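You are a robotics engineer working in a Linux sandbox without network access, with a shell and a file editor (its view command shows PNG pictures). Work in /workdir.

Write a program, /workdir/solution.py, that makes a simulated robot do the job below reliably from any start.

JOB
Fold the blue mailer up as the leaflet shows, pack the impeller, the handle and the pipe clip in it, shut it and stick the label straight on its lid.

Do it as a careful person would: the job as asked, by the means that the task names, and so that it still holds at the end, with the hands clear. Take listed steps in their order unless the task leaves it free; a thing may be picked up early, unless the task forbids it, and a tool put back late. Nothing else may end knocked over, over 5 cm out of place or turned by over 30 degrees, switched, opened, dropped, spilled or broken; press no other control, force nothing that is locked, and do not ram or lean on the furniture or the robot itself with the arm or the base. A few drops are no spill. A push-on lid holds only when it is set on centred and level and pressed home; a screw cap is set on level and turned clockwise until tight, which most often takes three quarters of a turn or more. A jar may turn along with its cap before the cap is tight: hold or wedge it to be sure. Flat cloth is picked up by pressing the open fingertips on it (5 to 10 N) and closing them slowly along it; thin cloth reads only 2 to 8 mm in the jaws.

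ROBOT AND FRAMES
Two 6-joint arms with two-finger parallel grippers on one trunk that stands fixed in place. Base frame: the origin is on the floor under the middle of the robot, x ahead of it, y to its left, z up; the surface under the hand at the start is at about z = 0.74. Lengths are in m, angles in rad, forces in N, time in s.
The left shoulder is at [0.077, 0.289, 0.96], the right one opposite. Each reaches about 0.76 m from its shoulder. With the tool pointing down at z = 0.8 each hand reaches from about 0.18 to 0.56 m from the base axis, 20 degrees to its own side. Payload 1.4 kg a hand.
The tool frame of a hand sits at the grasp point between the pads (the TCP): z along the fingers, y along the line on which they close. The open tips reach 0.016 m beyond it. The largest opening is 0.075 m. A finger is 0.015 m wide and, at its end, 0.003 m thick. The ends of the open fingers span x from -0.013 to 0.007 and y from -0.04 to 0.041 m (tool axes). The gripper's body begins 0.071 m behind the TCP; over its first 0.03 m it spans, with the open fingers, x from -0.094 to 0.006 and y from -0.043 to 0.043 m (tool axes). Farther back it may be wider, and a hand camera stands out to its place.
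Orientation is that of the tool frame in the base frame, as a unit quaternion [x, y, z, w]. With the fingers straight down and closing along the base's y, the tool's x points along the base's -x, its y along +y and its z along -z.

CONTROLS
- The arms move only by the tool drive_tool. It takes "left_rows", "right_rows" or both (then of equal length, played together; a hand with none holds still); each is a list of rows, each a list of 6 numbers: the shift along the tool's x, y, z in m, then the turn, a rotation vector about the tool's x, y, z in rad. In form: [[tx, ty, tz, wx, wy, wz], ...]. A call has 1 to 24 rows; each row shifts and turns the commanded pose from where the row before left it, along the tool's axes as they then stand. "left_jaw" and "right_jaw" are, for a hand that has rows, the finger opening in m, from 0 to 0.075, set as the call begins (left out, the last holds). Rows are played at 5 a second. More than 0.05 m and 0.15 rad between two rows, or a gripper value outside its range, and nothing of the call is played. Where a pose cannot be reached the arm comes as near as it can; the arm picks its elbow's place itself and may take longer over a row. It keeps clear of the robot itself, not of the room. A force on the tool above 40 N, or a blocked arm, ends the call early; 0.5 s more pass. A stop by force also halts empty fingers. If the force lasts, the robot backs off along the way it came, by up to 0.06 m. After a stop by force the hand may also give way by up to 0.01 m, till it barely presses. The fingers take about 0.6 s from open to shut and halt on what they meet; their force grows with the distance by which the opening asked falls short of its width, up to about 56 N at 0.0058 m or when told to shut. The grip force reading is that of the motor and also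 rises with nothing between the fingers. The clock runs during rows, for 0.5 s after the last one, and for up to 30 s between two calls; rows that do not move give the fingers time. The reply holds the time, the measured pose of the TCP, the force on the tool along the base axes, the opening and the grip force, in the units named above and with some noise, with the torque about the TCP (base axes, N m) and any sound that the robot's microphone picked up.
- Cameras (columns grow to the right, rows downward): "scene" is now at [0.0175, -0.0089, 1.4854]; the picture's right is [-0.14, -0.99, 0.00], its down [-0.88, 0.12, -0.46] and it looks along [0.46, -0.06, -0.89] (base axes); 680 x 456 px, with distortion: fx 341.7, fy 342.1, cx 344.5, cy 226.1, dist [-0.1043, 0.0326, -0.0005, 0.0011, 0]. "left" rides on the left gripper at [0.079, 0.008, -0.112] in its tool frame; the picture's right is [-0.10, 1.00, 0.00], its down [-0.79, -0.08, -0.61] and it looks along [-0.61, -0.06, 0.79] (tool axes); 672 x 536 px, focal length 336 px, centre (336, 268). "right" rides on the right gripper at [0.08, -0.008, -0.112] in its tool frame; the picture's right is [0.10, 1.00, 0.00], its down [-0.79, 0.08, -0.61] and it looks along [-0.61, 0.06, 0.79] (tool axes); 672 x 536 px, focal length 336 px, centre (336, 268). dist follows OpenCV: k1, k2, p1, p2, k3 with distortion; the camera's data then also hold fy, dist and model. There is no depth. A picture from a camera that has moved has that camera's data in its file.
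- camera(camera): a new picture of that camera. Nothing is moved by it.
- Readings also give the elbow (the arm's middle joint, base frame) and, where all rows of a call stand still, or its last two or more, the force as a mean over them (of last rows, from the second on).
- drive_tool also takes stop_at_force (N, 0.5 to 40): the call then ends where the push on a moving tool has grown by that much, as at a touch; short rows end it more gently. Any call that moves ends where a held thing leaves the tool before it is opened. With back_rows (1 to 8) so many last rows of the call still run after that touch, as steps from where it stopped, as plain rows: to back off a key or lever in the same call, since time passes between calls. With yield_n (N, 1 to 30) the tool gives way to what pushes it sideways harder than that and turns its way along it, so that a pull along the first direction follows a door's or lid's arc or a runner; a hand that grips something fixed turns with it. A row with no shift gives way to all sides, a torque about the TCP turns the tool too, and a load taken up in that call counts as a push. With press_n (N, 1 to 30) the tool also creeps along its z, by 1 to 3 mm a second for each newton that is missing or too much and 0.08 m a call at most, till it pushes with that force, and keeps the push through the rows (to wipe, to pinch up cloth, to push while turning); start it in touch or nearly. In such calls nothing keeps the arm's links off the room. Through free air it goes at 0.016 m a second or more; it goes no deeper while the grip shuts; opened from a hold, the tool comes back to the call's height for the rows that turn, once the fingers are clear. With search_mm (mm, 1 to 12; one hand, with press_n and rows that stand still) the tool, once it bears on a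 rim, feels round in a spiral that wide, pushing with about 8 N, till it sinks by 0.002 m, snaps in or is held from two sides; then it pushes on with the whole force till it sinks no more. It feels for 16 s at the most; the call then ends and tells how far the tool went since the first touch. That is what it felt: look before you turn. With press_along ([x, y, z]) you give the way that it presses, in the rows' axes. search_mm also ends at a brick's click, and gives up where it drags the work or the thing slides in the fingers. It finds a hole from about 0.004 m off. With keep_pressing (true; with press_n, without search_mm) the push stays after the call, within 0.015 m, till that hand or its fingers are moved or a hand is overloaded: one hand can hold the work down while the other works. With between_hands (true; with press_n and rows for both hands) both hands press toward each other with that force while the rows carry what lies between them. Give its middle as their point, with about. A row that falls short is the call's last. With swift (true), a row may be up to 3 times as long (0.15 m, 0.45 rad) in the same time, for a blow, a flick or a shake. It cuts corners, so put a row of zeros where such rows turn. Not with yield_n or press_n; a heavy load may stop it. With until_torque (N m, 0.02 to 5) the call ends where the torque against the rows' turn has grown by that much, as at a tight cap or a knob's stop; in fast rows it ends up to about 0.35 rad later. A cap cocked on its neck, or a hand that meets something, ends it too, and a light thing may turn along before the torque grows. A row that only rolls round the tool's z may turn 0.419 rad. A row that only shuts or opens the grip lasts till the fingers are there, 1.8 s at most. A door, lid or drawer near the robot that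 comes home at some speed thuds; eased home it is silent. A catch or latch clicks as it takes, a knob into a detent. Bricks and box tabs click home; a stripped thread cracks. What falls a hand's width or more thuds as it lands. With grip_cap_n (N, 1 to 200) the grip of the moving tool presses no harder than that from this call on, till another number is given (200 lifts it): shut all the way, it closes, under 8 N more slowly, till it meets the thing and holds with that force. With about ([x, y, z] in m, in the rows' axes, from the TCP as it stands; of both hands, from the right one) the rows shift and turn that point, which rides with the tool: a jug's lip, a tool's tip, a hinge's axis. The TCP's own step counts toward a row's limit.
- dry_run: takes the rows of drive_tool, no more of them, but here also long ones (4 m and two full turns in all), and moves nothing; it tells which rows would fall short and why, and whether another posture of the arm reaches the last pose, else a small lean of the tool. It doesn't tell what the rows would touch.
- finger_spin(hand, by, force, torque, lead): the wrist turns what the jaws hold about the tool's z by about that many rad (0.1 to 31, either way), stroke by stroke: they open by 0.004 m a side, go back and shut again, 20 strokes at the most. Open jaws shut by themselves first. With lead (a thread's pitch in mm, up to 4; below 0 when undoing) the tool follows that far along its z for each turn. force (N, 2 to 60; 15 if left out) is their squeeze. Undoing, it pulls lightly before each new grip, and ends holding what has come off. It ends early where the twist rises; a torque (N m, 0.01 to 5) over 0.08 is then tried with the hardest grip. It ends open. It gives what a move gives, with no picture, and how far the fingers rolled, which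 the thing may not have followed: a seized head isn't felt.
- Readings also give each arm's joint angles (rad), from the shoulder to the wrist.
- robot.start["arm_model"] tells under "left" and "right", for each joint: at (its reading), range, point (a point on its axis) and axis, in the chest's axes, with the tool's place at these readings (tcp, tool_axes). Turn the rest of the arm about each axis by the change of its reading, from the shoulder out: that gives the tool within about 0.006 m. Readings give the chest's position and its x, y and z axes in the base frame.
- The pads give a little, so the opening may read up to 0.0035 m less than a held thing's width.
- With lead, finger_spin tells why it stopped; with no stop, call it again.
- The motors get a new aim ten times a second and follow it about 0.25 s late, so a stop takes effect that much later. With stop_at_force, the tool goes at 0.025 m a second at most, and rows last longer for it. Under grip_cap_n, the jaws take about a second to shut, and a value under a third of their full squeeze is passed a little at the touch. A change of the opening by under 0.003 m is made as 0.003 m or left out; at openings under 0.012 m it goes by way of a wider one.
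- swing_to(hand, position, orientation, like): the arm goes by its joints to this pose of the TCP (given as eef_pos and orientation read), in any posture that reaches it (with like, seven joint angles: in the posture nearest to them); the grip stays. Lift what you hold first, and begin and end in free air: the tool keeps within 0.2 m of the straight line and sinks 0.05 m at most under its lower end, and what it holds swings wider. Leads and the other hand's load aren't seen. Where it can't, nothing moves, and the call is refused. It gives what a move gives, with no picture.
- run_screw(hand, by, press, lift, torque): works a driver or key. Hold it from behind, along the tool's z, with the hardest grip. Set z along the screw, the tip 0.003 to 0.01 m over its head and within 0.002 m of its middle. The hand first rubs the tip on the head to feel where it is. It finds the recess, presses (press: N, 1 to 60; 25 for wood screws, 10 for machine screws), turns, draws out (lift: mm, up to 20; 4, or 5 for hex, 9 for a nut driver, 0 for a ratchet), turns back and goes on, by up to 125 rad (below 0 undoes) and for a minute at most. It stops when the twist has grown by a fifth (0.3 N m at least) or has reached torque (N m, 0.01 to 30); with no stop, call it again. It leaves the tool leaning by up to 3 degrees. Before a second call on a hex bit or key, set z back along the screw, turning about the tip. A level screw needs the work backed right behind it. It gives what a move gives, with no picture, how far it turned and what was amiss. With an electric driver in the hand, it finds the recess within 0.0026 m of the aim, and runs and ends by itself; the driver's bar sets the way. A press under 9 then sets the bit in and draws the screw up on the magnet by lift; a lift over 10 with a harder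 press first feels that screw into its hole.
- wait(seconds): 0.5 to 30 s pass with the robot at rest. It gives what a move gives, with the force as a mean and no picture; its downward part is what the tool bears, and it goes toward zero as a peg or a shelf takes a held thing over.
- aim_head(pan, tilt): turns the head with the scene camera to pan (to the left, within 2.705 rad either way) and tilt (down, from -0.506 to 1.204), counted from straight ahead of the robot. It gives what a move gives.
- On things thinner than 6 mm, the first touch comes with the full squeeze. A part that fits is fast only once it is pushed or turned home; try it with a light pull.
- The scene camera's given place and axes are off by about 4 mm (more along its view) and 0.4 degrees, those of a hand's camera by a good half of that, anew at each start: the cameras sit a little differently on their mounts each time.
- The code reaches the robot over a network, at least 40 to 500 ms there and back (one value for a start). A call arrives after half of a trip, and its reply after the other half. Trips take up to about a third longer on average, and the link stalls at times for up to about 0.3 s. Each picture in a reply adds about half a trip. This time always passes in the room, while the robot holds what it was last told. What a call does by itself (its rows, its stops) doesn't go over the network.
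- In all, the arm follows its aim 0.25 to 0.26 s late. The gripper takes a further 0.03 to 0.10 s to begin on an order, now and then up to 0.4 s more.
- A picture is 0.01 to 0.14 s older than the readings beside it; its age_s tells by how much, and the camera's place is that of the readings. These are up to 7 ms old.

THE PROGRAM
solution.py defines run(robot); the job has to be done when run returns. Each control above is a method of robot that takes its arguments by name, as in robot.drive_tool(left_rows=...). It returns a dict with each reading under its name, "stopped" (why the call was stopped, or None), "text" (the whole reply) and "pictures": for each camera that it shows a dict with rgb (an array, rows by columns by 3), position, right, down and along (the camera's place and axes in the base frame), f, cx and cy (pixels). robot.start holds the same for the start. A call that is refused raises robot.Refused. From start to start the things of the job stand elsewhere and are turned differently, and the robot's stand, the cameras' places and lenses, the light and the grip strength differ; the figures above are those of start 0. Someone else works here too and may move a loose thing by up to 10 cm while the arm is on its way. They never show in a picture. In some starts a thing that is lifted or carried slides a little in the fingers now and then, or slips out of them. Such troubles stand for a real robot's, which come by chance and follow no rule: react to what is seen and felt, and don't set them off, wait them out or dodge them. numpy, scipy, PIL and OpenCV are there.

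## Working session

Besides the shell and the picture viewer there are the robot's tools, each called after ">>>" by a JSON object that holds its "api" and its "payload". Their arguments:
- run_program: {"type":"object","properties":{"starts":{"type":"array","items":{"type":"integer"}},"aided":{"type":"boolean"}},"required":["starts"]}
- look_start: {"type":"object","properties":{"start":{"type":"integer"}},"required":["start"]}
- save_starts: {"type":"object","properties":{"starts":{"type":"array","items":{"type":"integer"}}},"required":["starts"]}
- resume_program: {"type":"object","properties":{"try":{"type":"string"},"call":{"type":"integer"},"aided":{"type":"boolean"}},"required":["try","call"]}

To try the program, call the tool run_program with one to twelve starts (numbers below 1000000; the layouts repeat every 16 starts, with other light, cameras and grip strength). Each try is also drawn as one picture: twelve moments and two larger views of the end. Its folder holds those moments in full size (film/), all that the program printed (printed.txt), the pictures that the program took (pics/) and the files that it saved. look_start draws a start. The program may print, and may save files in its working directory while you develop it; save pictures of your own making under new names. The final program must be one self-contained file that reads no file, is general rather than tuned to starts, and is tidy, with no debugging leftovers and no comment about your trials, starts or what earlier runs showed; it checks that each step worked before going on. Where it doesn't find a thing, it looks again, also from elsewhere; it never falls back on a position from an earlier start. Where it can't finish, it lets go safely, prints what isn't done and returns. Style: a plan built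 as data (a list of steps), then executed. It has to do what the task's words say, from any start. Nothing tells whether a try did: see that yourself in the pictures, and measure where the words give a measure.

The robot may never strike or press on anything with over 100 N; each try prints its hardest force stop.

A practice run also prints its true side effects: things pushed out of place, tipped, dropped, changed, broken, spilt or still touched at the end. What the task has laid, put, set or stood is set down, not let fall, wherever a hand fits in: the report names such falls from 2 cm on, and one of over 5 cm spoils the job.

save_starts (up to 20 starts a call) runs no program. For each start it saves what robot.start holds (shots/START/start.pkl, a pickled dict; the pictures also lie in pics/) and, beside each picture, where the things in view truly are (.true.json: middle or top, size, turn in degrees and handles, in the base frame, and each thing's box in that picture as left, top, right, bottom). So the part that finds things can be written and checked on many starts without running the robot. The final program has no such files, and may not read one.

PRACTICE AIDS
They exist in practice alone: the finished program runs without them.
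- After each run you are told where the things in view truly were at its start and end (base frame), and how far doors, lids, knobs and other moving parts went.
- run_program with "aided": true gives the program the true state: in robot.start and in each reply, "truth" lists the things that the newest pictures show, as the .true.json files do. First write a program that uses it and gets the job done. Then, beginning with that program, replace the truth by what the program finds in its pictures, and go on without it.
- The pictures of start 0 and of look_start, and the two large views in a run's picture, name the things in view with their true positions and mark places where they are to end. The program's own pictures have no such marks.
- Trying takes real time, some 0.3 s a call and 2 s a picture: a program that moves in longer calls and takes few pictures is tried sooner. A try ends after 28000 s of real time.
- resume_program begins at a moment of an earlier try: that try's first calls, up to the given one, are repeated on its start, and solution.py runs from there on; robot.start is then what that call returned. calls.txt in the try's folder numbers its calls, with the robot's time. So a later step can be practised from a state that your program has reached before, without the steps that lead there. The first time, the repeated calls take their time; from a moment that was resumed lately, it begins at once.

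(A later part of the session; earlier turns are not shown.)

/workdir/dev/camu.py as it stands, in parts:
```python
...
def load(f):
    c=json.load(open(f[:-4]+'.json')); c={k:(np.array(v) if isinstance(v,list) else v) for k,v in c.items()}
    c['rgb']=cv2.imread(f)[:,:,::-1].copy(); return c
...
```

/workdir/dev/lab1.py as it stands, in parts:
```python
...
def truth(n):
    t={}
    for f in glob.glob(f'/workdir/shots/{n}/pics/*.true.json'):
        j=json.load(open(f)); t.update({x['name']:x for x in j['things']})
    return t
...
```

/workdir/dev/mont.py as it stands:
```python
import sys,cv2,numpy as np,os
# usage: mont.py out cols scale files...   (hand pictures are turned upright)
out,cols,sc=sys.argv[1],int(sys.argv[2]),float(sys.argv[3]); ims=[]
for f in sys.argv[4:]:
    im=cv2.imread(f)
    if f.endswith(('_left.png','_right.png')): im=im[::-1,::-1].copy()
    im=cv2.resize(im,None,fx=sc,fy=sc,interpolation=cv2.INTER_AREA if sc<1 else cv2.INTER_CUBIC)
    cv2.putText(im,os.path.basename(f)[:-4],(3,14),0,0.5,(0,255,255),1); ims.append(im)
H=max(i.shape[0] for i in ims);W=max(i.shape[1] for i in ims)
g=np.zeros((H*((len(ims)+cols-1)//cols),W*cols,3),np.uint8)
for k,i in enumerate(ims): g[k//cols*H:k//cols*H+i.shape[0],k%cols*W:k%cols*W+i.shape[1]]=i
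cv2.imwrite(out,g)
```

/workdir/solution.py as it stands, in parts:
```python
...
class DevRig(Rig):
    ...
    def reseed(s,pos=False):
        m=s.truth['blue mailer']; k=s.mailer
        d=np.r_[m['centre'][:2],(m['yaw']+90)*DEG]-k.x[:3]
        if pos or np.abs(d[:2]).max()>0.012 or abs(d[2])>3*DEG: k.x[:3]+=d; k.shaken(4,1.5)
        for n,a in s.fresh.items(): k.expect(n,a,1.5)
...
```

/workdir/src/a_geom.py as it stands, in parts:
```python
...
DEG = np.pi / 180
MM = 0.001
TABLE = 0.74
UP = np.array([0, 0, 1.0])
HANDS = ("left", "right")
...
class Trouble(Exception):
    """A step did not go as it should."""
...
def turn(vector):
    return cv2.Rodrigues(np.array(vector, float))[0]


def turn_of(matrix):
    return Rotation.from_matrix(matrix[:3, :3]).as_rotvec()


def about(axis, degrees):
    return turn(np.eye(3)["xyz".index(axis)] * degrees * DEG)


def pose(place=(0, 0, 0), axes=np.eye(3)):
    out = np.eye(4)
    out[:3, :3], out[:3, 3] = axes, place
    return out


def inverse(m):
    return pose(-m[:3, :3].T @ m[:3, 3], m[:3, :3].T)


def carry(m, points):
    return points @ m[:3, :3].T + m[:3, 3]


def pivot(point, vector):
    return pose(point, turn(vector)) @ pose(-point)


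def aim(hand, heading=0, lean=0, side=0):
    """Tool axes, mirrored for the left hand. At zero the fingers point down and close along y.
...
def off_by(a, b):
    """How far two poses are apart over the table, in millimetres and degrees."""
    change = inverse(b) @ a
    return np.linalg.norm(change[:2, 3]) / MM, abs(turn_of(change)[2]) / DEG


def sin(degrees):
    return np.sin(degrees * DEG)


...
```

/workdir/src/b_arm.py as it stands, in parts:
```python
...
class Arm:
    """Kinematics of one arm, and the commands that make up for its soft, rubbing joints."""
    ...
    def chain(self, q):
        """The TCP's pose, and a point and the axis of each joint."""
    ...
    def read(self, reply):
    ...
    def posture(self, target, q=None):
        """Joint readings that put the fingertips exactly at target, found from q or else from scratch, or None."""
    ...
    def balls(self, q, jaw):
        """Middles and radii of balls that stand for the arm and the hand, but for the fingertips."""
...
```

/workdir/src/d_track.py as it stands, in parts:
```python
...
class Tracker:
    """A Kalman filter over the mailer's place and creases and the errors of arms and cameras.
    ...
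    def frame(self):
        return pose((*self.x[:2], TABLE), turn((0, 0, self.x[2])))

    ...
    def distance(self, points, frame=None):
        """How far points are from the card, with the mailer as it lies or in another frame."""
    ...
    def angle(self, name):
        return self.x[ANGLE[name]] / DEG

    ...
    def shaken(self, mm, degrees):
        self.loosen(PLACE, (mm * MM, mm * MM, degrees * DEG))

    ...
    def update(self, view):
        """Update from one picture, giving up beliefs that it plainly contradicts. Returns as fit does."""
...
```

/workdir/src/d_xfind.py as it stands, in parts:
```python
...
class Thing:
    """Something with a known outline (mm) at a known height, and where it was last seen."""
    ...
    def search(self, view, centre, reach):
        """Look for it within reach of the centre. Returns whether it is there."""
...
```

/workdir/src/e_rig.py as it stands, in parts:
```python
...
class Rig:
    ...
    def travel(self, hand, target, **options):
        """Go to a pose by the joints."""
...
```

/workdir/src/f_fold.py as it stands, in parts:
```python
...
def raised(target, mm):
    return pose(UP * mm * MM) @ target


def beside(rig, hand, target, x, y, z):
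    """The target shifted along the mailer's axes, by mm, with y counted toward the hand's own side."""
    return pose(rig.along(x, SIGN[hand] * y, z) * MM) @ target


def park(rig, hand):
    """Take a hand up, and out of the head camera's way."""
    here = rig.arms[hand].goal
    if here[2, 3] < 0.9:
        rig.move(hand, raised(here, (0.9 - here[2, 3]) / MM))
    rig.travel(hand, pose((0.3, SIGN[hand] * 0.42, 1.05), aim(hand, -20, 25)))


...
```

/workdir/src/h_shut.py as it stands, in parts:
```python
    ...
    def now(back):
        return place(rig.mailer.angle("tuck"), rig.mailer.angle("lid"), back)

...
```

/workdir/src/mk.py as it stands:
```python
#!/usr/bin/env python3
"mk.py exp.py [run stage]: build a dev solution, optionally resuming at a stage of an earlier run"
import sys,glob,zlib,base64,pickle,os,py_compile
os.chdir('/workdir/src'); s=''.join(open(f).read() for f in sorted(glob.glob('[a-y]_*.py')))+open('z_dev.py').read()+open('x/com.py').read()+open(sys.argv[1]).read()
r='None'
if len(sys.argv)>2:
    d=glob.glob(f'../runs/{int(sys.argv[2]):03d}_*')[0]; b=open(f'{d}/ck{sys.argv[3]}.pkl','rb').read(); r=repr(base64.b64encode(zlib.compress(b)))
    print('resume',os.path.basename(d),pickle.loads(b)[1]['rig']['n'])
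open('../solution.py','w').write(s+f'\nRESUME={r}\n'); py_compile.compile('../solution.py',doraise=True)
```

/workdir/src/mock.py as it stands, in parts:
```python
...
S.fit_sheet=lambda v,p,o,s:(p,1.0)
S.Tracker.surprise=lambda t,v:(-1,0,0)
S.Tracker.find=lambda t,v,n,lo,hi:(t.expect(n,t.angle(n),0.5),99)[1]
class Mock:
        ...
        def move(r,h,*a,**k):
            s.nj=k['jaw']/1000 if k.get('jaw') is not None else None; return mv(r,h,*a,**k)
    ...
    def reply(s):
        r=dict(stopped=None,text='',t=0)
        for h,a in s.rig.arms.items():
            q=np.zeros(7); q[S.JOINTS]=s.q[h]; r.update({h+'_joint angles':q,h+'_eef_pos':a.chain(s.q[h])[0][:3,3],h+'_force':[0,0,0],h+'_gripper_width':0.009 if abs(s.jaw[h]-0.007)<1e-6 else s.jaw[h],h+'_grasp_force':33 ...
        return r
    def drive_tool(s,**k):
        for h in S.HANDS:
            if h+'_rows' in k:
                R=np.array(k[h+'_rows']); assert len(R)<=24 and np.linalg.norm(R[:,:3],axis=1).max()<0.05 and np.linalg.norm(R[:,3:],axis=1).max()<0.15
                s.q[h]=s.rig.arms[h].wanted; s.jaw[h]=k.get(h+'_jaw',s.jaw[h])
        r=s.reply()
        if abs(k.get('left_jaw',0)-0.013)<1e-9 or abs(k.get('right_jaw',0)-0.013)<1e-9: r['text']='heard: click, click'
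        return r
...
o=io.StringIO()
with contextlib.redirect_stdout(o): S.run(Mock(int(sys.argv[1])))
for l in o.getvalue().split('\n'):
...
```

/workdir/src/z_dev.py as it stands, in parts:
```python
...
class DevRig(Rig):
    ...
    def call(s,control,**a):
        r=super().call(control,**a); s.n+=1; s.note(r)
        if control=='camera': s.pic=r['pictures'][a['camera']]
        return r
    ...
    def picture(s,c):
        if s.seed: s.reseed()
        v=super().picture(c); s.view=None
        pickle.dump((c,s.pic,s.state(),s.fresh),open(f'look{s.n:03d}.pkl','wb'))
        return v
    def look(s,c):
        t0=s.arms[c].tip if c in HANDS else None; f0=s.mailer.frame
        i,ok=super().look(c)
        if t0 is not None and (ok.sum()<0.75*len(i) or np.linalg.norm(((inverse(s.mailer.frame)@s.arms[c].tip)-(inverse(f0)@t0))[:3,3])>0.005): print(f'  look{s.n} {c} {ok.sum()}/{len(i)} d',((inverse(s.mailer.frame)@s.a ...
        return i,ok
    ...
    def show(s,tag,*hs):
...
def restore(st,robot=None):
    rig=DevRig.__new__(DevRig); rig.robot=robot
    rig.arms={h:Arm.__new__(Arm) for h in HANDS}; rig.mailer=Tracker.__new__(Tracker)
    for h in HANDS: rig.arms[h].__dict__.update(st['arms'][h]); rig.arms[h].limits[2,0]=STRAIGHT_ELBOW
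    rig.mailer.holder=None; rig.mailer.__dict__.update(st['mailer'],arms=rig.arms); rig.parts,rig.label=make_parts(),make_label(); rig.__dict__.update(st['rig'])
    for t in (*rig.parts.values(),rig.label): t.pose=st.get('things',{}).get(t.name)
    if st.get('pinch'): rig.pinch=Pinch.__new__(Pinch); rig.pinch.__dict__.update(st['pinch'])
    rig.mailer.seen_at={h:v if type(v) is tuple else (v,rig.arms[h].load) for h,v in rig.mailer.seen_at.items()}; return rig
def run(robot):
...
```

View /tmp/m.png

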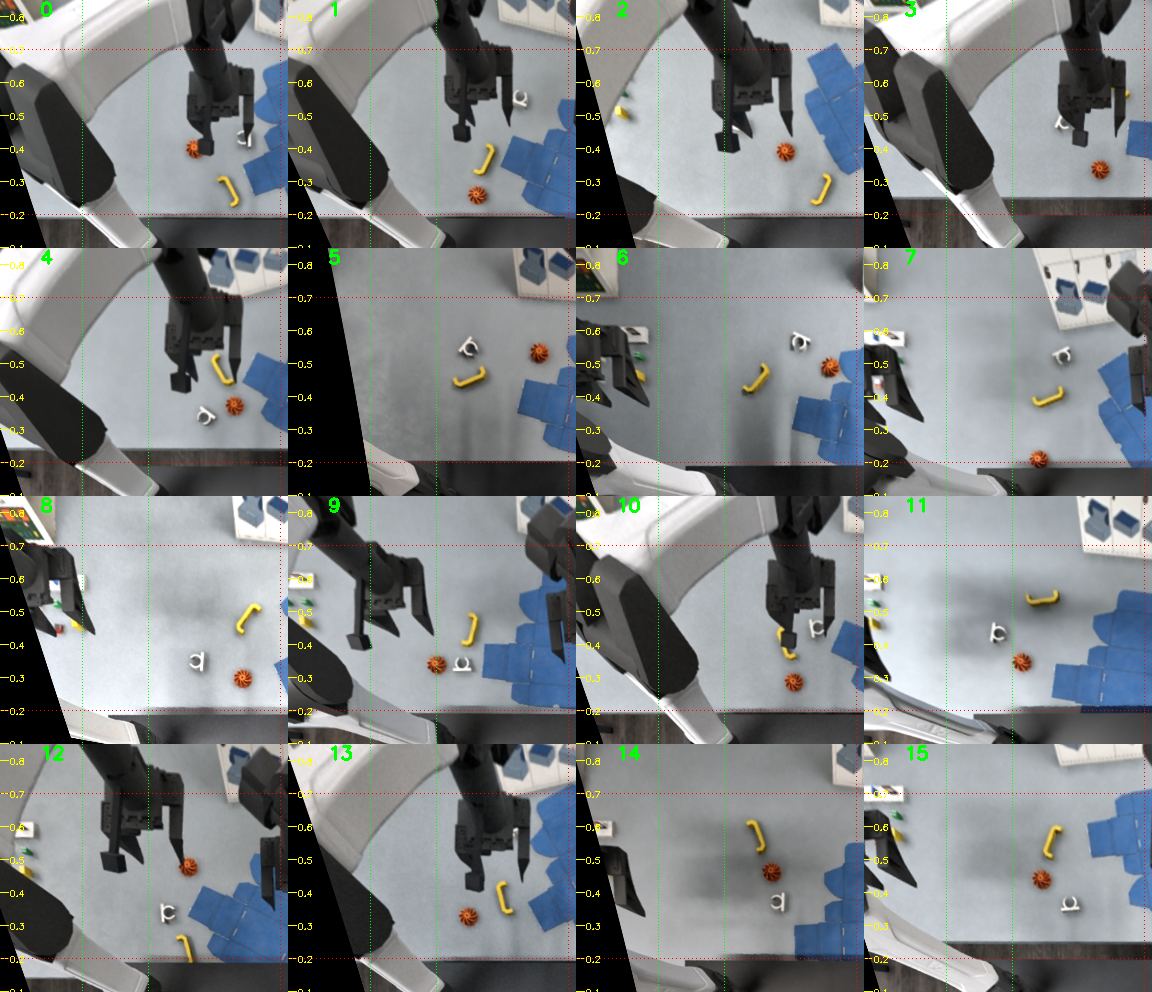

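```bash
cd /workdir/src && cat > g_parts.py <<'E'


# ---------------------------------------------------------------- the parts

class Handling:
    """How the left hand takes a part (mm, degrees, in the part's frame), and where it goes in the mailer."""

    def __init__(self, at, heading, width, lean, home, tilt, turns=(0,)):
        self.width, self.lean, self.turns, self.jaw = width, lean, turns, min(75, width + 29)
        self.grips = [pose((0, at * MM, 0), about("z", heading + flip)) for flip in (0, 180)]
        x, y, facing = home
        self.facing = pose(axes=about("z", facing)) @ inverse(self.grips[0])
        self.home = pose(np.array([x, y, 3 + width / 2 * sin(abs(tilt))]) * MM,
                         turn(about("z", facing)[:, 0] * tilt * DEG)) @ self.facing


HANDLING = {
    "impeller": Handling(0, 0, 53, 35, (22, -30, 0), -12, range(0, 180, 30)),
    "handle": Handling(9.5, 180, 11, 20, (-19, 0, -90), -8),
    "pipe clip": Handling(2.5, -90, 41, 32, (18, 36, 0), 10),
}
CLEAR_OF_FOLDING = 0.345
SHELF = [(x, y) for y in (0.41, 0.5) for x in (0.42, 0.33, 0.51)]


def on_table(part):
    return pose((*part.pose[:2, 3], TABLE), part.pose[:3, :3])


def outline_of(part, place):
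    return carry(place, np.vstack([outline for outline, _ in part.shapes]))


def to_other_parts(rig, part, points):
    others = np.vstack([outline_of(other, on_table(other)) for other in rig.parts.values() if other is not part])
    return cdist(points[:, :2], others[:, :2]).min()


def is_packed(rig, part):
    return np.all(np.abs(carry(inverse(rig.mailer.frame), part.pose[:3, 3])[:2]) < (0.05, 0.075))


def find_part(rig, part):
    """Look for a part with the head's camera, then with the left hand's from several places."""
    places = [(0.4, 0.3), (0.3, 0.1), (0.5, 0.1), (0.5, 0.45), (0.3, 0.45), rig.mailer.x[:2] - (0.03, 0)]
    if part.search(rig.picture("scene"), (0.42, 0.15), (0.27, 0.42)):
        return
    for x, y in places:
        rig.travel("left", pose((x, y, 1.0), aim("left", 60, 0)), jaw=75)
        if part.search(rig.picture("left"), (x, y), 0.16):
            return
    raise Trouble(f"the {part.name} is nowhere to be seen")


def carried(start, end, rise):
    """The way of the fingertips with a part between two places. The hand turns by the front."""
    first, last = (np.arctan2(-m[1, 0], -m[0, 0]) for m in (start, end))
    middle = pose((start + end)[:3, 3] / 2, turn(UP * (last - first) / 2) @ start[:3, :3])
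    return [raised(place, rise) for place in (start, middle, end)]


def plan_carry(rig, part, places, leans):
    """The grip on a part, and one of the places for it, that leave the arm most room; or None."""
    how, options = HANDLING[part.name], []

    def room(path, jaw):
        return rig.room("left", path, jaw, lambda points, _: rig.mailer.distance(points) + 0.008)[-1]

    for grip, lean in product(how.grips, leans):
        grip = grip @ pose(axes=aim("left", 0, lean))
        fingers = np.outer((1, -1), (0, how.jaw / 2 + 3, 0)) * MM
        starts = [on_table(part) @ pose(axes=about("z", yaw + flip)) @ grip
                  for yaw in how.turns for flip in ((0, 180) if len(how.turns) > 1 else (0,))]
        first = [min(room([raised(start, 100), start], how.jaw), to_other_parts(rig, part, carry(start, fingers)) - 0.003)
                 - 0.002 * (1 + start[0, 0]) for start in starts]
        last = [room([raised(place @ grip, 100), place @ grip], how.width + 9) for place in places]
        if min(max(first), max(last)) > 0:
            start, k = starts[np.argmax(first)], np.argmax(np.minimum(last, 0.008))
            options.append((min(max(first), last[k], 0.015) - 2e-4 * abs(lean - leans[0]), len(options), start, places[k] @ grip))
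    return max(options)[2:] if options else None


def pick_up(rig, part, plan):
    """Grip the part where it lies now. Returns the fingertips' pose at its new place, or None if it can't go there."""
    how, arm = HANDLING[part.name], rig.arms["left"]
    for _ in range(4):
        chosen, before = plan(), on_table(part)
        if chosen is None:
            return None
        start, end = chosen
        rig.travel("left", raised(start, 100), jaw=how.jaw, settle=1)
        view = rig.picture("left")
        if not (part.search(view, before[:2, 3], 0.03) or part.search(view, before[:2, 3], 0.14)):
            raise Trouble(f"the {part.name} isn't where it was")
        if len(how.turns) > 1:
            part.pose[:3, :3] = before[:3, :3]
        rig.show(f"  seen {part.score:.2f} {(part.pose-before)[:2,3]*1e3} {off_by(on_table(part), before)[1]:.0f} {rig.part(part)}")
        if np.all(np.less(off_by(on_table(part), before), (20, 15))):
            break
    start = on_table(part) @ inverse(before) @ start
    rig.move("left", raised(start, 24), step=15, settle=1)
    rig.move("left", [raised(start, 5), start], step=5, force=[(0, 0, 0), -UP], settle=1)
    rig.move("left", start, jaw=0, grip_cap_n=22, force=-UP, rest=9)
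    rig.call("camera", camera="left"); rig.show(f"  gripped {(arm.tip-start)[:3,3]*1e3} j{arm.jaw*1e3:.1f}/{arm.squeeze:.0f} {rig.part(part)}")
    if not -6 < arm.jaw / MM - how.width < 15:
        raise Trouble(f"the fingers have missed the {part.name}")
    return end


def set_down(rig, part, end):
    arm = rig.arms["left"]
    rig.move("left", raised(end, 12), step=10, settle=2, loaded=True)
    rig.move("left", [raised(end, 3), raised(end, -1)], step=3, force=[(0, 0, 0), -3 * UP], loaded=True)
    rig.call("camera", camera="left"); rig.show(f"  down {(arm.tip-end)[:3,3]*1e3} j{arm.jaw*1e3:.1f}/{arm.squeeze:.0f} {rig.part(part)}")
    rig.move("left", end, jaw=arm.jaw / MM + 9, grip_cap_n=200, rest=4)


def shelve(rig, name):
    """Set a part down aside, turned the way that suits packing."""
    part, how = rig.parts[name], HANDLING[name]
    places = [pose((x, y, TABLE), about("z", -90)) @ inverse(how.grips[0]) for x, y in SHELF]
    places = [place for place in places if to_other_parts(rig, part, outline_of(part, place)) > 0.028]
    end = pick_up(rig, part, lambda: plan_carry(rig, part, places, (15, 0, 30, -15)))
    if end is None:
        raise Trouble(f"the left hand can't reach the {name}")
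    way = carried(rig.arms["left"].goal, end, 32)
    rig.move("left", way[0], step=8, loaded=True)
    rig.move("left", way[1:], step=22, swing=7, loaded=True)
    set_down(rig, part, end)
    rig.move("left", raised(end, 100), step=15)
    if not part.search(rig.picture("left"), end[:2, 3], 0.05):
        raise Trouble(f"the {name} isn't where it was set down")
    rig.show(f"  shelved {part.score:.2f} {rig.part(part)}")


def clear_away(rig, name):
    part = rig.parts[name]
    if outline_of(part, on_table(part))[:, 1].min() < CLEAR_OF_FOLDING:
        shelve(rig, name)


def pack(rig, name):
    """Set a part down on the mailer's floor."""
    part, how = rig.parts[name], HANDLING[name]

    def plan():
        return plan_carry(rig, part, [rig.mailer.frame @ how.home], [how.lean])

    end = pick_up(rig, part, plan)
    if end is None:
        shelve(rig, name)
        end = pick_up(rig, part, plan)
    if end is None:
        raise Trouble(f"the left hand can't take the {name} into the mailer")
    local = inverse(rig.mailer.frame) @ end

    def place(up):
        back = (0.5 * local[0, 3] + 0.01) * (up > 40)
        return raised(rig.mailer.frame @ pose((-back, 0, 0)) @ local, up)

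    way = carried(rig.arms["left"].goal, place(50), 48)
    rig.move("left", raised(way[0], 45), step=12, loaded=True)
    rig.move("left", [raised(way[1], 20), way[2]], step=22, swing=7, settle=1, loaded=True)
    rig.look("left")
    rig.show(f"  over {rig.part(part)}", "left")
    rig.move("left", [place(80), place(38)], step=10, settle=1, loaded=True)
    set_down(rig, part, place(0))
    rig.move("left", [place(38), place(110)], step=12)
    rig.mailer.shaken(4, 2)
    view = rig.picture("left")
    rig.mailer.update(view)
    found = part.search(view, place(0)[:2, 3], 0.05)
    rig.show(f"  packed {found} {part.score:.2f} {rig.part(part)}")
E
cat >> z_dev.py <<'E'
def _part(s,p):
    t=s.truth[p.name]; c=np.array(t['centre']); m=s.truth['blue mailer']; b=carry(inverse(pose((*m['centre'][:2],TABLE),about('z',m['yaw']+90))),c)*1e3
    return f"T{(b if abs(b[1])<100 else c*1e3).round()} y{t['yaw']:.0f} t{t['tilt']} e{(p.pose[:2,3]-c[:2])*1e3}"
DevRig.part=_part
E
cat > x/p1.py <<'E'
def pre(rig):
    for h in HANDS: park(rig,h)
    rig.look('scene')
    for p in rig.parts.values():
        if type(rig.robot).__name__=='Mock': t=rig.truth[p.name]; p.pose=pose(t['centre'],about('z',t['yaw']))
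        find_part(rig,p); print(p.name,p.score,rig.part(p),turn_of(p.pose)/DEG)
DEV=[(stop,)]*30+[(pre,),(pack,'impeller'),(pack,'handle'),(pack,'pipe clip'),(park,'left'),(stop,)]
E
python3 - <<'E'
s=open('mock.py').read()
s=s.replace("S.Tracker.surprise=","""def _search(t,v,c,r):
    if t.pose is None: T=M0.rig.truth[t.name]; lab=t.name=='label'; t.pose=S.pose(T['centre'],S.about('z',T['yaw']+90*lab))@S.pose((-0.0455*lab,0,0))
    t.score=1; return True
S.Thing.search=_search
_sd=S.set_down
def set_down(rig,part,end):
    part.pose=rig.arms['left'].goal*0+end@S.inverse(M0.at)@S.on_table(part); _sd(rig,part,end)
S.set_down=set_down
S.Tracker.surprise=""")
s=s.replace("""        r=s.reply()
        if abs""","""        if k.get('grip_cap_n')==22:
            s.at=s.rig.arms['left'].goal; s.jaw['left']=min((np.linalg.norm((p.pose-s.at)[:2,3]),S.HANDLING[n].width/1e3) for n,p in s.rig.parts.items())[1]
        r=s.reply()
        if abs""").replace("with contextlib.redirect_stdout(o): S.run(Mock(int(sys.argv[1])))","M0=Mock(int(sys.argv[1]))\nwith contextlib.redirect_stdout(o): S.run(M0)")
open('mock.py','w').write(s)
E
./mk.py x/p1.py 78 30 && time ALL=1 python3 mock.py 11
```

```text
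resume 078_start11 367
== 30 pre @367
== 31 pack impeller @373 l:lid -2@382-387(22,-30,18) l:cross -20@382-387(22,-30,47) l:tuck 3@387-387(19,-30,57)
== 32 pack handle @389 l:tuck -1@389-389(95,177,102) l:cross -20@389-389(17,-12,116) l:lid -2@389-389(46,28,111) l:left wing -1@389-396(69,73,108) l:Ltuck 2@389-389(69,73,108)
EXC Trouble("the left hand can't take the handle into the mailer") [('pack', 1630)]
real	0m5.381s
user	0m5.153s
sys	0m0.234s
```

```bash
cd /workdir/src && python3 - <<'E'
s=open('g_parts.py').read()
s=s.replace("Handling(9.5, 180,","Handling(9.5, 0,").replace("53, 35, (22, -30, 0), -12","53, 37, (20, -30, 0), -12").replace("41, 32, (18, 36, 0)","41, 35, (17, 36, 0)")
s=s.replace('''    rig.show(f"  packed {found} {part.score:.2f} {rig.part(part)}")
''','''    rig.show(f"  packed {found} {part.score:.2f} {rig.part(part)}")
    rig.move("left", beside(rig, "left", place(110), -15, 170 - local[1, 3] / MM, 20))
''')
open('g_parts.py','w').write(s)
E
./mk.py x/p1.py 78 30 && cat > ../dev/pk2.py <<'E'
import sys,pickle,numpy as np; sys.path[:0]=['/workdir','/workdir/dev']; import solution as S; from lay import layout
np.set_printoptions(precision=0,suppress=True)
k,st=pickle.load(open('/workdir/runs/078_start11/ck30.pkl','rb')); rig=S.restore(st); m=rig.mailer; print(m.x[:3]*1e3,{n:round(m.angle(n)) for n in('back','lid','tuck','left wing')})
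ob=lambda p,_:m.distance(p)+0.008
for n,h in S.HANDLING.items():
    for g in h.grips:
        P=m.frame@h.home@g@S.pose(axes=S.aim('left',0,h.lean)); print(n,rig.room('left',[S.raised(P,100),P],h.width+9,ob)*1e3,rig.room('left',[S.raised(P,100),P],h.width+9)*1e3)
    print([round(1e3*rig.room('left',[S.raised(P,100),P],h.jaw)[-1]) for x,y in S.SHELF for P in [S.pose((x,y,S.TABLE),S.aim('left',90,h.lean))]],[round(1e3*rig.room('left',[S.raised(P,100),P],h.jaw)[-1]) for x,y in S.SHELF for P in [S.pose((x,y,S.TABLE),S.aim('left',-90,15))]])
E
python3 ../dev/pk2.py
```

```text
resume 078_start11 367
[420.  68. -33.] {'back': 88, 'lid': 3, 'tuck': 0, 'left wing': 9}
impeller [7. 7.] [30. 25.]
impeller [-1000. -1000.] [-1000. -1000.]
[-1000, -1000, -1000, -1000, -1000, -1000] [29, 29, 29, 29, 29, 29]
handle [ 15. -20.] [30. 30.]
handle [-1000. -1000.] [-1000. -1000.]
[4, -1000, 11, -1000, -1000, -1000] [29, 29, 29, 29, 29, 29]
pipe clip [6. 6.] [30. 26.]
pipe clip [-1000. -1000.] [-1000. -1000.]
[-1000, -1000, -1000, -1000, -1000, -1000] [29, 29, 29, 29, 29, 29]
```

```bash
cd /workdir/src && python3 - <<'E'
s=open('g_parts.py').read()
s=s.replace("(-19, 0, -90), -8)","(-19, 0, -90), 0)")
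s=s.replace('''    places = [pose((x, y, TABLE), about("z", -90)) @ inverse(how.grips[0]) for x, y in SHELF]
    places = [place for place in places if to_other_parts(rig, part, outline_of(part, place)) > 0.028]
''','''    places = []
    for (x, y), facing in product(SHELF, (30, 75)):
        grip = pose((x, y, TABLE), about("z", facing))
        place = grip @ inverse(how.grips[0])
        if to_other_parts(rig, part, outline_of(part, place)) > 0.03:
            if rig.room("left", [raised(grip @ pose(axes=aim("left", 0, how.lean)), up) for up in (100, 0)], how.jaw)[-1] > 0.008:
                places.append(place)
''').replace("SHELF = [(x, y) for y in (0.41, 0.5) for x in (0.42, 0.33, 0.51)]","SHELF = [(x, y) for y in (0.41, 0.51) for x in (0.44, 0.34, 0.54)]")
open('g_parts.py','w').write(s)
E
./mk.py x/p1.py 78 30 && ALL=1 python3 mock.py 11; cat > x/p2.py <<'E'
def pre(rig):
    rig.reseed(True)
    for h in HANDS: park(rig,h)
    rig.look('scene')
    for p in rig.parts.values(): find_part(rig,p)
def farthest(rig,k): clear_away(rig,sorted(rig.parts,key=lambda n:-rig.truth[n]['centre'][1])[k]); print([(p.pose[:2,3]*1e3).round() for p in rig.parts.values()])
DEV=[(pre,),(farthest,0),(farthest,1),(farthest,2),(stop,)]
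E
cp ../solution.py /tmp/sol_p1.py; ./mk.py x/p2.py; time (for n in $(seq 0 15); do echo "$n $(python3 mock.py $n | grep -v '^== [0-9]* [a-z]* *[0-9]* @[0-9]*$' | tr '\n' ' ')"; done)
```

```text
resume 078_start11 367
== 30 pre @367
== 31 pack impeller @373 l:cross -20@384-386(20,-30,8)
== 32 pack handle @390
EXC Trouble("the left hand can't take the handle into the mailer") [('pack', 1635)]
0 
1 EXC Trouble("the left hand can't reach the pipe clip") [('farthest', 2117), ('clear_away', 1620), ('shelve', 1606)] 
2 
3 
4 
5 
6 
7 
8 
9 
10 EXC Trouble("the left hand can't reach the pipe clip") [('farthest', 2117), ('clear_away', 1620), ('shelve', 1606)] 
11 
12 
13 EXC Trouble("the left hand can't reach the pipe clip") [('farthest', 2117), ('clear_away', 1620), ('shelve', 1606)] 
14 EXC Trouble("the left hand can't reach the handle") [('farthest', 2117), ('clear_away', 1620), ('shelve', 1606)] 
15 
real	1m58.536s
user	1m53.760s
sys	0m3.633s
```

```bash
cd /workdir/src && cat > ../dev/pk3.py <<'E'
import sys,pickle,numpy as np; sys.path[:0]=['/workdir','/workdir/dev']; import solution as S; from lay import layout
np.set_printoptions(precision=0,suppress=True,linewidth=200)
k,st=pickle.load(open('/workdir/runs/078_start11/ck30.pkl','rb')); rig=S.restore(st); m=rig.mailer
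rig.arms['right'].wanted=rig.arms['right'].posture(S.pose((0.3,-0.42,1.05),S.aim('right',-20,25)))
R=lambda P,j=70,*o: max(-9,round(1e3*rig.room('left',[S.raised(P,100),P],j,*o)[-1]))
for lean in (37,15,0,-15):
  for x,y in ((0.34,0.41),(0.44,0.41),(0.54,0.41),(0.44,0.51),(0.55,0.15),(0.59,0.17),(0.22,0.3)):
    print(lean,x,y,''.join('%3d'%R(S.pose((x,y,S.TABLE),S.about('z',f)@S.aim('left',0,lean))) for f in range(-135,136,15)))
h=S.HANDLING['handle']
for lean in (10,20,30):
  P=m.frame@h.home@h.grips[0]@S.pose(axes=S.aim('left',0,lean)); a=rig.arms['left']; q=a.posture(P); b,r=a.balls(q,0.02); d=m.distance(b)-r; i=d.argmin(); print(lean,i,len(b),d[i]*1e3,S.carry(S.inverse(m.frame),b[i])*1e3)
E
python3 ../dev/pk3.py
```

```text
37 0.34 0.41  -9 -9 -9 -9 -9 24 24  6 -9 -9 -9  6 24 24 24 24 24 -9 -9
37 0.44 0.41  -9 -9 -9 -9 15 24 24 24 24 24 24 24 24 24 24 24 24 -9 -9
37 0.54 0.41  -9 -9 -9 -9 10 24 24 24 24 24 24 24 24 24 24 24 -9 -9 -9
37 0.44 0.51  -9 -9 -9 -9 -9 22 24 24 24 24 24 24 24 24 24 24 24 23 -9
37 0.55 0.15  -9 -9 -9 24 24 24 24 24 24 24 24 24 24 24 -9 -9 -9 -9 -9
37 0.59 0.17  -9 -9 -9 -9 24 24 24 24 24 24 24 24 24 -9 -9 -9 -9 -9 -9
37 0.22 0.3  -9 -9 -9 -9 -9 -9 -9 -9 -9 -9 -9 -9 -9 -9 -9 -9 -9 -9 -9
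15 0.34 0.41  -9 -9 -9  1 28 29 29 29 23 19 23 29 29 29 29 29 29 29  2
15 0.44 0.41  -9 -9 -9 10 29 29 29 29 29 29 29 29 29 29 29 29 29 20 -9
15 0.54 0.41  -9 -9 -9  9 19 29 29 29 29 29 29 29 29 29 29 27 16  6 -9
15 0.44 0.51  -9 -9 -9 -9 14 29 29 29 29 29 29 29 29 29 29 29 29 29 16
15 0.55 0.15  -9 -9  3 16 27 29 29 29 29 29 29 29 24 13 -9 -9 -9 -9 -9
15 0.59 0.17  -9 -9 -9 -9 -9 -9 -9 -9 -9 -9 -9 -9 -9 -9 -9 -9 -9 -9 -9
15 0.22 0.3  -9 -9 -9 -9 -9 -9 -9 -9 -9 -9 -9 -9 -9 -9 -9 -9 -9 -9 -9
0 0.34 0.41  -9 -9 -9 18 30 30 30 30 30 30 30 30 30 30 30 30 30 30 19
0 0.44 0.41  -9 -9 -9 23 30 30 30 30 30 30 30 30 30 30 30 30 30 30  6
0 0.54 0.41  -9 -9  0 24 18  9 -9 -9 -9 -9 -9 -9 -9 -9 -9 12 20 25 -9
0 0.44 0.51  -9 -9 -9 -9 26 30 30 30 30 29 27 26 27 29 30 30 30 30 28
0 0.55 0.15  -9 13 -9 -9 -9 -9 -9 -9 -9 -9 -9 -9 -9 -9  4 14 -9 -9 -9
0 0.59 0.17  -9 -9 -9 -9 -9 -9 -9 -9 -9 -9 -9 -9 -9 -9 -9 -9 -9 -9 -9
0 0.22 0.3  -9 -9 -9 -9 -8 -9 -9 -9 -9 -9 -9 -9 -9 -9 -8 -9 -9 -9 -9
-15 0.34 0.41  -9 -9  4 22 22 22 22 22 22 22 22 22 22 22 22 22 22 22 22
-15 0.44 0.41  -9 -9  7 22 22 22 22 13  3 -9 -9 -9  1 11 22 22 22 22 17
-15 0.54 0.41  -9 -9  8 22 10 -9 -9 -9 -9 -9 -9 -9 -9 -9 -9 -9 18 22  6
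-15 0.44 0.51  -9 -9 -9  9 22 22 22  5 -9 -9 -9 -9 -9 -9 -9  7 22 22 22
-15 0.55 0.15   7 22 -9 -9 -9 -9 -9 -9 -9 -9 -9 -9 -9 -9 -9 22  5 -9 -9
-15 0.59 0.17   0 -9 -9 -9 -9 -9 -9 -9 -9 -9 -9 -9 -9 -9 -9 -9 10 -9 -9
-15 0.22 0.3  -9 -9 -9 -9 -3  6 10  6  5  4  5  6 10  6 -3 -9 -9 -9 -9
10 69 71 -19.56000153301731 [ 36. -51. 197.]
20 69 71 -21.551338015727417 [ 38. -14. 202.]
30 69 71 -22.85345587986328 [ 39.  23. 200.]
```

```bash
cd /workdir/src && python3 - <<'E'
s=open('g_parts.py').read()
a=s.index('HANDLING = {'); b=s.index('CLEAR_OF')
s=s[:a]+'''HANDLING = {
    "impeller": Handling(0, 0, 53, 18, (-17, -30, 8, 0), -12, range(0, 360, 30)),
    "handle": Handling(9.5, 0, 11, 20, (39, 0, 13, -90), 27, (0, 25, -25)),
    "pipe clip": Handling(2.5, -90, 41, 18, (-16, 36, 7, 0), 10, (0, 18, -18)),
}
'''+s[b:]
s=s.replace('''home, tilt, turns=(0,)):''','''home, tilt, turns):''').replace('''        x, y, facing = home
        self.facing = pose(axes=about("z", facing)) @ inverse(self.grips[0])
        self.home = pose(np.array([x, y, 3 + width / 2 * sin(abs(tilt))]) * MM,
                         turn(about("z", facing)[:, 0] * tilt * DEG)) @ self.facing
''','''        self.round = len(turns) > 3
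        self.home = pose(np.multiply(home[:3], MM), about("z", home[3]) @ about("x", tilt)) @ inverse(self.grips[0])
''')
s=s.replace('''        starts = [on_table(part) @ pose(axes=about("z", yaw + flip)) @ grip
                  for yaw in how.turns for flip in ((0, 180) if len(how.turns) > 1 else (0,))]
        first = [min(room([raised(start, 100), start], how.jaw), to_other_parts(rig, part, carry(start, fingers)) - 0.003)
                 - 0.002 * (1 + start[0, 0]) for start in starts]
        last = [room([raised(place @ grip, 100), place @ grip], how.width + 9) for place in places]
        if min(max(first), max(last)) > 0:
            start, k = starts[np.argmax(first)], np.argmax(np.minimum(last, 0.008))
            options.append((min(max(first), last[k], 0.015) - 2e-4 * abs(lean - leans[0]), len(options), start, places[k] @ grip))
    return max(options)[2:] if options else None
''','''        for yaw in how.turns:
            start = on_table(part) @ pivot(grip[:3, 3], UP * yaw * DEG) @ grip
            spare = min(room(start, how.jaw), to_other_parts(rig, part, carry(start, fingers)) - 0.003, 0.015)
            cost = 2e-4 * abs(lean - leans[0]) + 0.002 * start[0, 0] + (0 if how.round else 6e-4 * abs(yaw))
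            if spare > 0:
                options.append((spare - cost, len(options), start, grip))
    for *_, start, grip in sorted(options, reverse=True):
        for place in places:
            if room(place @ grip, how.width + 9) > 0:
                return start, place @ grip
    return None
''').replace('''    def room(path, jaw):
        return rig.room("left", path, jaw, lambda''','''    def room(place, jaw):
        return rig.room("left", [place @ pose((0, 0, -0.03)), raised(place, 100), place], jaw, lambda''')
s=s.replace("if len(how.turns) > 1:\n            part","if how.round:\n            part").replace("product(SHELF, (30, 75))","product(SHELF, (30, 100))")
s=s.replace('''rig.room("left", [place @ pose((0, 0, -0.03)), raised(place, 100), place], jaw, lambda points, _: rig.mailer.distance(points) + 0.008)[-1]''','''rig.room("left", [raised(place, 100), place], jaw,
                        lambda points, at: rig.mailer.distance(points) + 0.012 + (at is not place))[-1]''')
s=s.replace('''        back = (0.5 * local[0, 3] + 0.01) * (up > 40)
        return raised(rig.mailer.frame @ pose((-back, 0, 0)) @ local, up)
''','''        inward = (local[:3, 3] - (-0.012, 0, 0)) * (1, 1, 0) * np.interp(up, [12, 80], [0, 0.5])
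        return raised(rig.mailer.frame @ pose(-inward) @ local, up)
''').replace("carried(rig.arms[\"left\"].goal, place(50), 48)","carried(rig.arms[\"left\"].goal, raised(place(80), -28), 48)")
open('g_parts.py','w').write(s)
E
./mk.py x/p1.py 78 30 && ALL=1 python3 mock.py 11;  ./mk.py x/p2.py; time (for n in 1 10 13 14 7 12 3; do echo "$n $(python3 mock.py $n | grep -v '^== [0-9]* [a-z]* *[0-9]* @[0-9]*$' | tr '\n' ' ')"; done)
```

```text
resume 078_start11 367
== 30 pre @367
== 31 pack impeller @373 l:tuck 1@380-389(-15,-15,118) l:lid 3@382-382(-15,-17,80) l:Ltuck -8@382-387(-16,-26,36) l:cross -20@386-386(-17,-30,8)
== 32 pack handle @390 l:lid -3@397-397(43,83,104) l:tuck -2@397-397(37,67,106) l:cross -20@397-397(87,210,95) l:left wing -3@397-397(48,100,102)
== 33 pack pipe clip @408 l:lid 1@416-423(-13,82,103) l:tuck -1@416-425(-13,82,103) l:cross -20@416-422(-13,82,103) l:Ltuck -12@418-423(-15,29,45) l:Llid -1@420-422(-16,36,6)
== 34 park left @426
== 35 stop @428
1 
10 
13 
14 
7 
12 
3 
real	0m48.347s
user	0m46.289s
sys	0m1.571s
```

```bash
cd /workdir/dev && grep -n "def full" -A14 geo.py; python3 - <<'E'
import sys,pickle,numpy as np; sys.path[:0]=['/workdir','/workdir/dev']; import solution as S
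np.set_printoptions(precision=0,suppress=True)
st=pickle.load(open('/workdir/shots/11/start.pkl','rb')); a=S.Arm('left',st)
q=a.posture(S.pose((0.4,0.3,0.75),S.aim('left',0,0))); m,p,ax=a.chain(q); print((p-(m@S.TIP)[:3,3])*1e3,ax*10)
E
cd ../runs/088_start11; python3 ../../dev/mont.py /tmp/m.png 2 1 film/03* film/09*
```

```text
73:def full(h,M,q,jaw=0):
74-    P,l=cloud(h,M,jaw); return np.vstack([np.c_[P,np.zeros(len(P))],links(h,q)])
75-def check(F,ang,hands,tag='',draw=None,quiet=False):
76-    "hands: {h:(pose in mailer frame,jaw)}"
77-    fr=pframes(ang,F); s=tag; A={}; worst=1
78-    for h,(M,jaw) in hands.items():
79-        M=F@M; q,e=ik(h,M); P,l=cloud(h,M,jaw); A[h]=full(h,M,q,jaw); Lk=links(h,q)
80-        ds={n:min(pdist(n,fr[n],P[l>0]).min(),(pdist(n,fr[n],Lk[:,:3])-Lk[:,3]).min()) for n in PAN}
81-        s+=f" |{h[0]} {'IK!%.3f'%e if e>1e-3 else 'm%.2f'%margin(h,q)} pl{plate(P).min()*1e3:.0f} tb{(P[l>1,2].min()-0.74)*1e3:.0f} "+' '.join(f'{n}{d*1e3:.0f}' for n,d in ds.items() if d<0.010)
82-    if len(A)==2: s+=f" |aa{armarm(*A.values())*1e3:.0f}"
83-    if not quiet: print(s)
84-    if draw is not None: draw.append(view(F,fr,A,tag))
85-def view(F,fr,A,tag,sc=900):
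86-    ims=[]
87-    for u,v in(([0,-1,0],[-1,0,0]),([0,-1,0],[0,0,-1]),([1,0,0],[0,0,-1])):
[[-340.   -0.  169.]
 [-320.   -0.  210.]
 [-151.   -0.  413.]
 [  46.   -0.  256.]
 [  86.   -0.  182.]
 [  46.   -0.  147.]] [[  0.   0. -10.]
 [  0.  10.   0.]
 [  0.  10.   0.]
 [  0.  10.   0.]
 [ 10.  -0.   0.]
 [ -0.  -0.  10.]]
```

View /tmp/m.png

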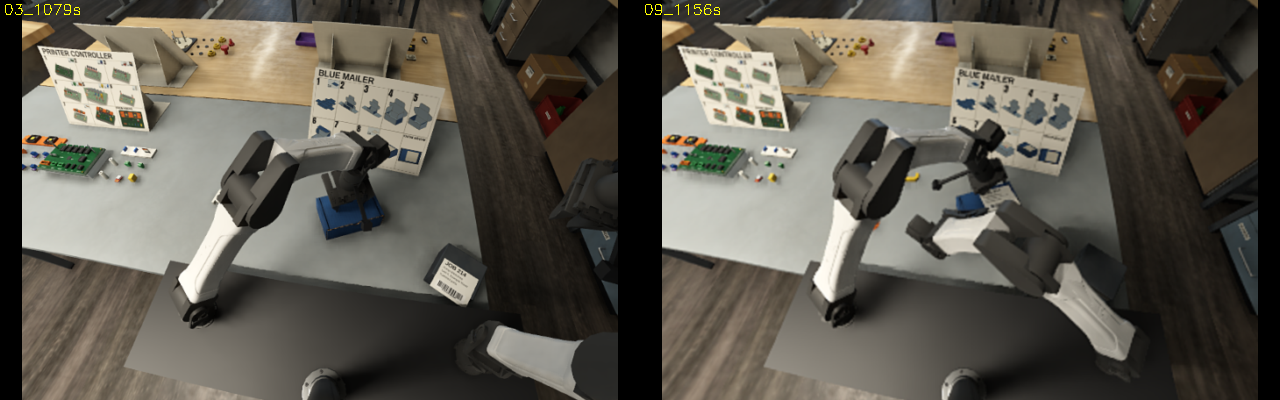

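```bash
cd /workdir/src && python3 - <<'E'
s=open('g_parts.py').read()
s=s.replace("53, 18, (-17, -30, 8, 0)","53, 24, (-14, -30, 8, 0)").replace("(39, 0, 13, -90)","(41, 0, 13, -90)").replace("41, 18, (-16, 36, 7, 0)","41, 24, (-13, 36, 7, 0)")
s=s.replace('''        inward = (local[:3, 3] - (-0.012, 0, 0)) * (1, 1, 0) * np.interp(up, [12, 80], [0, 0.5])''','''        inward = (local[:3, 3] - (-0.035, 0, 0)) * (1, 1, 0) * np.interp(up, [12, 80], [0, 0.5])''')
a=s.index('    way = carried(rig.arms["left"].goal, raised'); b=s.index('    rig.look("left")\n    rig.show(f"  over')
s=s[:a]+'''    gate = beside(rig, "left", place(80), -20, 170 - local[1, 3] / MM, 0)
    way = carried(rig.arms["left"].goal, raised(gate, -45), 45)
    rig.move("left", way[0], step=10, loaded=True)
    rig.move("left", [*way[1:], place(80)], step=22, swing=7, settle=1, loaded=True)
'''+s[b:]
s=s.replace('[place(80), place(38)], step=10','[place(76), place(38)], step=10').replace('[place(38), place(110)]','[place(38), place(90)]').replace('''beside(rig, "left", place(110), -15, 170 - local[1, 3] / MM, 20))''','raised(gate, 20))')
open('g_parts.py','w').write(s)
E
./mk.py x/p1.py 78 30 && ALL=1 python3 mock.py 11
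```

```text
resume 078_start11 367
== 30 pre @367
== 31 pack impeller @373 l:cross -20@386-386(-14,-30,8)
== 32 pack handle @390 l:left wing -1@397-397(84,227,50) l:cross -20@397-397(84,227,50)
== 33 pack pipe clip @408 l:cross -20@420-422(-13,36,6)
== 34 park left @426
== 35 stop @428
```

```bash
cd /workdir/src && sed -i 's/-20, 170 - local/-15, 240 - local/' g_parts.py && ./mk.py x/p1.py 78 30 && ALL=1 python3 mock.py 11
```

```text
resume 078_start11 367
== 30 pre @367
== 31 pack impeller @373 l:cross -20@386-386(-14,-30,8)
== 32 pack handle @390 l:left wing -1@397-397(84,234,50) l:cross -20@397-397(84,234,50)
== 33 pack pipe clip @408 l:cross -20@421-423(-13,36,6)
== 34 park left @427
== 35 stop @429
```

```bash
cd /workdir/src && sed -i "s/(pre,),(pack,'impeller')/(pre,),(clear_away,'handle'),(pack,'impeller')/" x/p1.py && ./mk.py x/p1.py 78 30 && ALL=1 python3 mock.py 11
```

```text
resume 078_start11 367
== 30 pre @367
== 31 clear_away handle @373
== 32 pack impeller @387 l:cross -20@400-400(-14,-30,8)
== 33 pack handle @404
== 34 pack pipe clip @422 l:cross -20@435-437(-13,36,6)
== 35 park left @441
== 36 stop @443
```

>>> {"api": "resume_program", "payload": {"try": "078_start11", "call": 367, "aided": true}}

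```text
start 11: the program ran to its end; ended at 954 s after 100 calls; force stops 0; side effects: none; picture: runs/090_start11/film.png
truly, at the start (base frame, m): blue mailer middle [0.256, 0.042, 0.741], turned -98.0 degrees; impeller middle [0.341, 0.363, 0.748], turned -130.0 degrees; blue mailer inside top [0.26, 0.042, 0.743], turned -98.0 degrees; handle middle [0.527, 0.298, 0.748], turned 97.0 degrees; pipe clip middle [0.423, 0.427, 0.748], turned 170.0 degrees; label middle [0.232, -0.3, 0.815], turned -119.0 degrees; label feeder middle [0.264, -0.319, 0.777], turned -119.0 degrees; blue mailer right lid wing middle [0.419, -0.084, 0.741], turned to 0.0 degrees (shut 90.0, open 0.0); blue mailer right inner wall middle [0.228, -0.152, 0.741], turned to 0.0 degrees (shut 90.0, open 0.0); blue mailer right back ear middle [0.329, -0.079, 0.741], turned to 0.0 degrees (shut 90.0, open 0.0); blue mailer right wall top middle [0.234, -0.116, 0.741], turned to 0.0 degrees (shut 90.0, open 0.0); blue mailer right outer wall middle [0.239, -0.079, 0.741], turned to -0.0 degrees (shut 90.0, open 0.0); blue mailer lid middle [0.434, 0.017, 0.741], turned to -0.0 degrees (shut 90.0, open 0.0); blue mailer tuck flap middle [0.518, 0.006, 0.741], turned to -0.0 degrees (shut 90.0, open 0.0); blue mailer back wall middle [0.346, 0.03, 0.741], turned to -0.0 degrees (shut 90.0, open 0.0); blue mailer left inner wall middle [0.283, 0.237, 0.741], turned to 0.0 degrees (shut 90.0, open 0.0)
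truly, at the end (base frame, m): blue mailer middle [0.421, 0.064, 0.741], turned -92.0 degrees; impeller middle [0.406, 0.035, 0.751], turned -99.0 degrees; blue mailer inside top [0.425, 0.064, 0.743], turned -92.0 degrees; handle middle [0.453, 0.065, 0.751], turned -92.0 degrees; pipe clip middle [0.411, 0.1, 0.751], turned 87.0 degrees; label middle [0.232, -0.3, 0.815], turned -119.0 degrees; label feeder middle [0.264, -0.319, 0.777], turned -119.0 degrees; blue mailer left lid wing middle [0.478, 0.164, 0.864], turned to 9.0 degrees (shut 90.0, open 0.0); blue mailer left wall top middle [0.424, 0.149, 0.81], turned to 90.3 degrees (shut 90.0, open 0.0); blue mailer left front ear middle [0.392, 0.15, 0.774], turned to 89.5 degrees (shut 90.0, open 0.0); blue mailer tuck flap middle [0.477, 0.062, 0.95], turned to 0.7 degrees (shut 90.0, open 0.0); blue mailer left outer wall middle [0.424, 0.153, 0.776], turned to 89.6 degrees (shut 90.0, open 0.0); blue mailer left inner wall middle [0.424, 0.146, 0.776], turned to 89.1 degrees (shut 90.0, open 0.0); blue mailer lid middle [0.478, 0.062, 0.864], turned to 0.7 degrees (shut 90.0, open 0.0)
truly, parts that move: blue mailer right lid wing turns from 90 (shut) to 0 (open) degrees: 0 at the start, 0 to 0.1 on the way, 0.1 at the end; blue mailer right inner wall turns from 90 (shut) to 0 (open) degrees: 0 at the start, 0 to 85.3 on the way, 85.3 at the end; blue mailer right back ear turns from 90 (shut) to 0 (open) degrees: 0 at the start, 0 to 89.5 on the way, 89.5 at the end; blue mailer right wall top turns from 90 (shut) to 0 (open) degrees: 0 at the start, 0 to 94.1 on the way, 94.1 at the end; blue mailer right outer wall turns from 90 (shut) to 0 (open) degrees: -0 at the start, -0 to 89.6 on the way, 89.6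 at the end; blue mailer lid turns from 90 (shut) to 0 (open) degrees: -0 at the start, -0 to 0.7 on the way, 0.7 at the end; blue mailer tuck flap turns from 90 (shut) to 0 (open) degrees: -0 at the start, -0 to 0.7 on the way, 0.7 at the end; blue mailer back wall turns from 90 (shut) to 0 (open) degrees: -0 at the start, -0 to 89.3 on the way, 89.3 at the end
== 30 pre @367 t=756.6
handle 0.806836 T[532. 299. 748.] y96 t0 e[-4.1  2.4] [ 0.  0. 99.]
impeller 0.9864188 T[341. 363. 748.] y-130 t0 e[-6.5  1. ] [ 0.  0. -3.]
pipe clip 0.94307727 T[423. 427. 748.] y170 t0 e[-3.7  5.8] [  0.   0. 171.]
== 31 clear_away handle @373 t=761.8
  seen 0.87 [ 4.4 -1.1] 3 T[532. 299. 748.] y96 t0 e[0.3 1.3] #376 box(420,64,-2) e(-0,4,0) back=89 front=89 lfe=90 li=89 lo=90 lt=90 lw=9
  gripped [1.6 0.4 1.6] j10.6/26 T[536. 299. 748.] y96 t0 e[-3.7  1.3] #382 
  down [-1.2  1.2  2.4] j10.6/25 T[550. 412. 748.] y100 t0 e[ -17.7 -111.7] #389 
  shelved 0.87 T[550. 412. 748.] y100 t0 e[-0.6  0.4] #392 
== 32 pack impeller @392 t=801.4
  seen 0.95 [4.  5.5] 0 T[341. 363. 748.] y-130 t0 e[-2.5  6.5] #395 
  gripped [1.5 2.1 2.5] j51.2/20 T[343. 366. 748.] y-130 t0 e[-4.5  3.5] #401 
  look405 left 210/253 d [-0.2  5.5 -1.6]
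  over T[-20.  -8.  90.] y-99 t12 e[-61.5 312.5] #405 l:[-24.4  -9.2  85.8] F[ 0  0 -2] j51.2/20 rfe=90 ri=85 ro=90 rt=94
  down [-3.7  2.3  1.6] j51.2/20 T[-13. -26.  16.] y-99 t12 e[-67.5 331.5] #412 
  packed True 0.65 T[-14. -30.  11.] y-99 t0 e[11.7  5.6] #415 box(421,64,-2) e(0,5,0) 
== 33 pack handle @416 t=848.1
  seen 0.88 [-7.1 12.9] 0 T[550. 412. 748.] y100 t0 e[-7.7 13.3] #419 
  gripped [0.1 0.6 2.5] j10.6/24 T[550. 411. 748.] y98 t0 e[-7.7 14.3] #425 
  look430 left 40/63 d [-0.3  1.2 -0.8]
  over T[-6.  5. 91.] y-93 t26 e[127.3 356.3] #430 l:[ 3.1  2.7 90.9] F[ 0  0 -3] j10.6/24 
  down [-1.2  0.2  1.5] j10.6/24 T[32.  2. 17.] y-93 t26 e[ 89.3 360.3] #435 
  packed True 0.80 T[32.  2. 11.] y-92 t0 e[0.8 0.1] #438 box(421,64,-2) e(-1,3,0) 
== 34 pack pipe clip @439 t=898.0
  seen 0.97 [-5.7  6.8] 2 T[423. 427. 748.] y170 t0 e[-9.4 12.6] #443 
  gripped [-2.5  0.2  1.6] j38.9/20 T[420. 429. 748.] y168 t0 e[-6.4 10.6] #449 
  over T[-22.  14.  94.] y87 t10 e[ 13.6 360.6] #454 l:[-23.7  15.5  88.2] F[-3  4  0] j38.9/20 
  down [-0.5  1.   2.4] j38.9/20 T[-11.  35.  16.] y87 t10 e[  2.6 340.6] #461 
  packed True 0.75 T[-11.  36.  11.] y87 t0 e[2.8 3.8] #464 
== 35 park left @465 t=949.9
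== 36 stop @467 t=954.2
```

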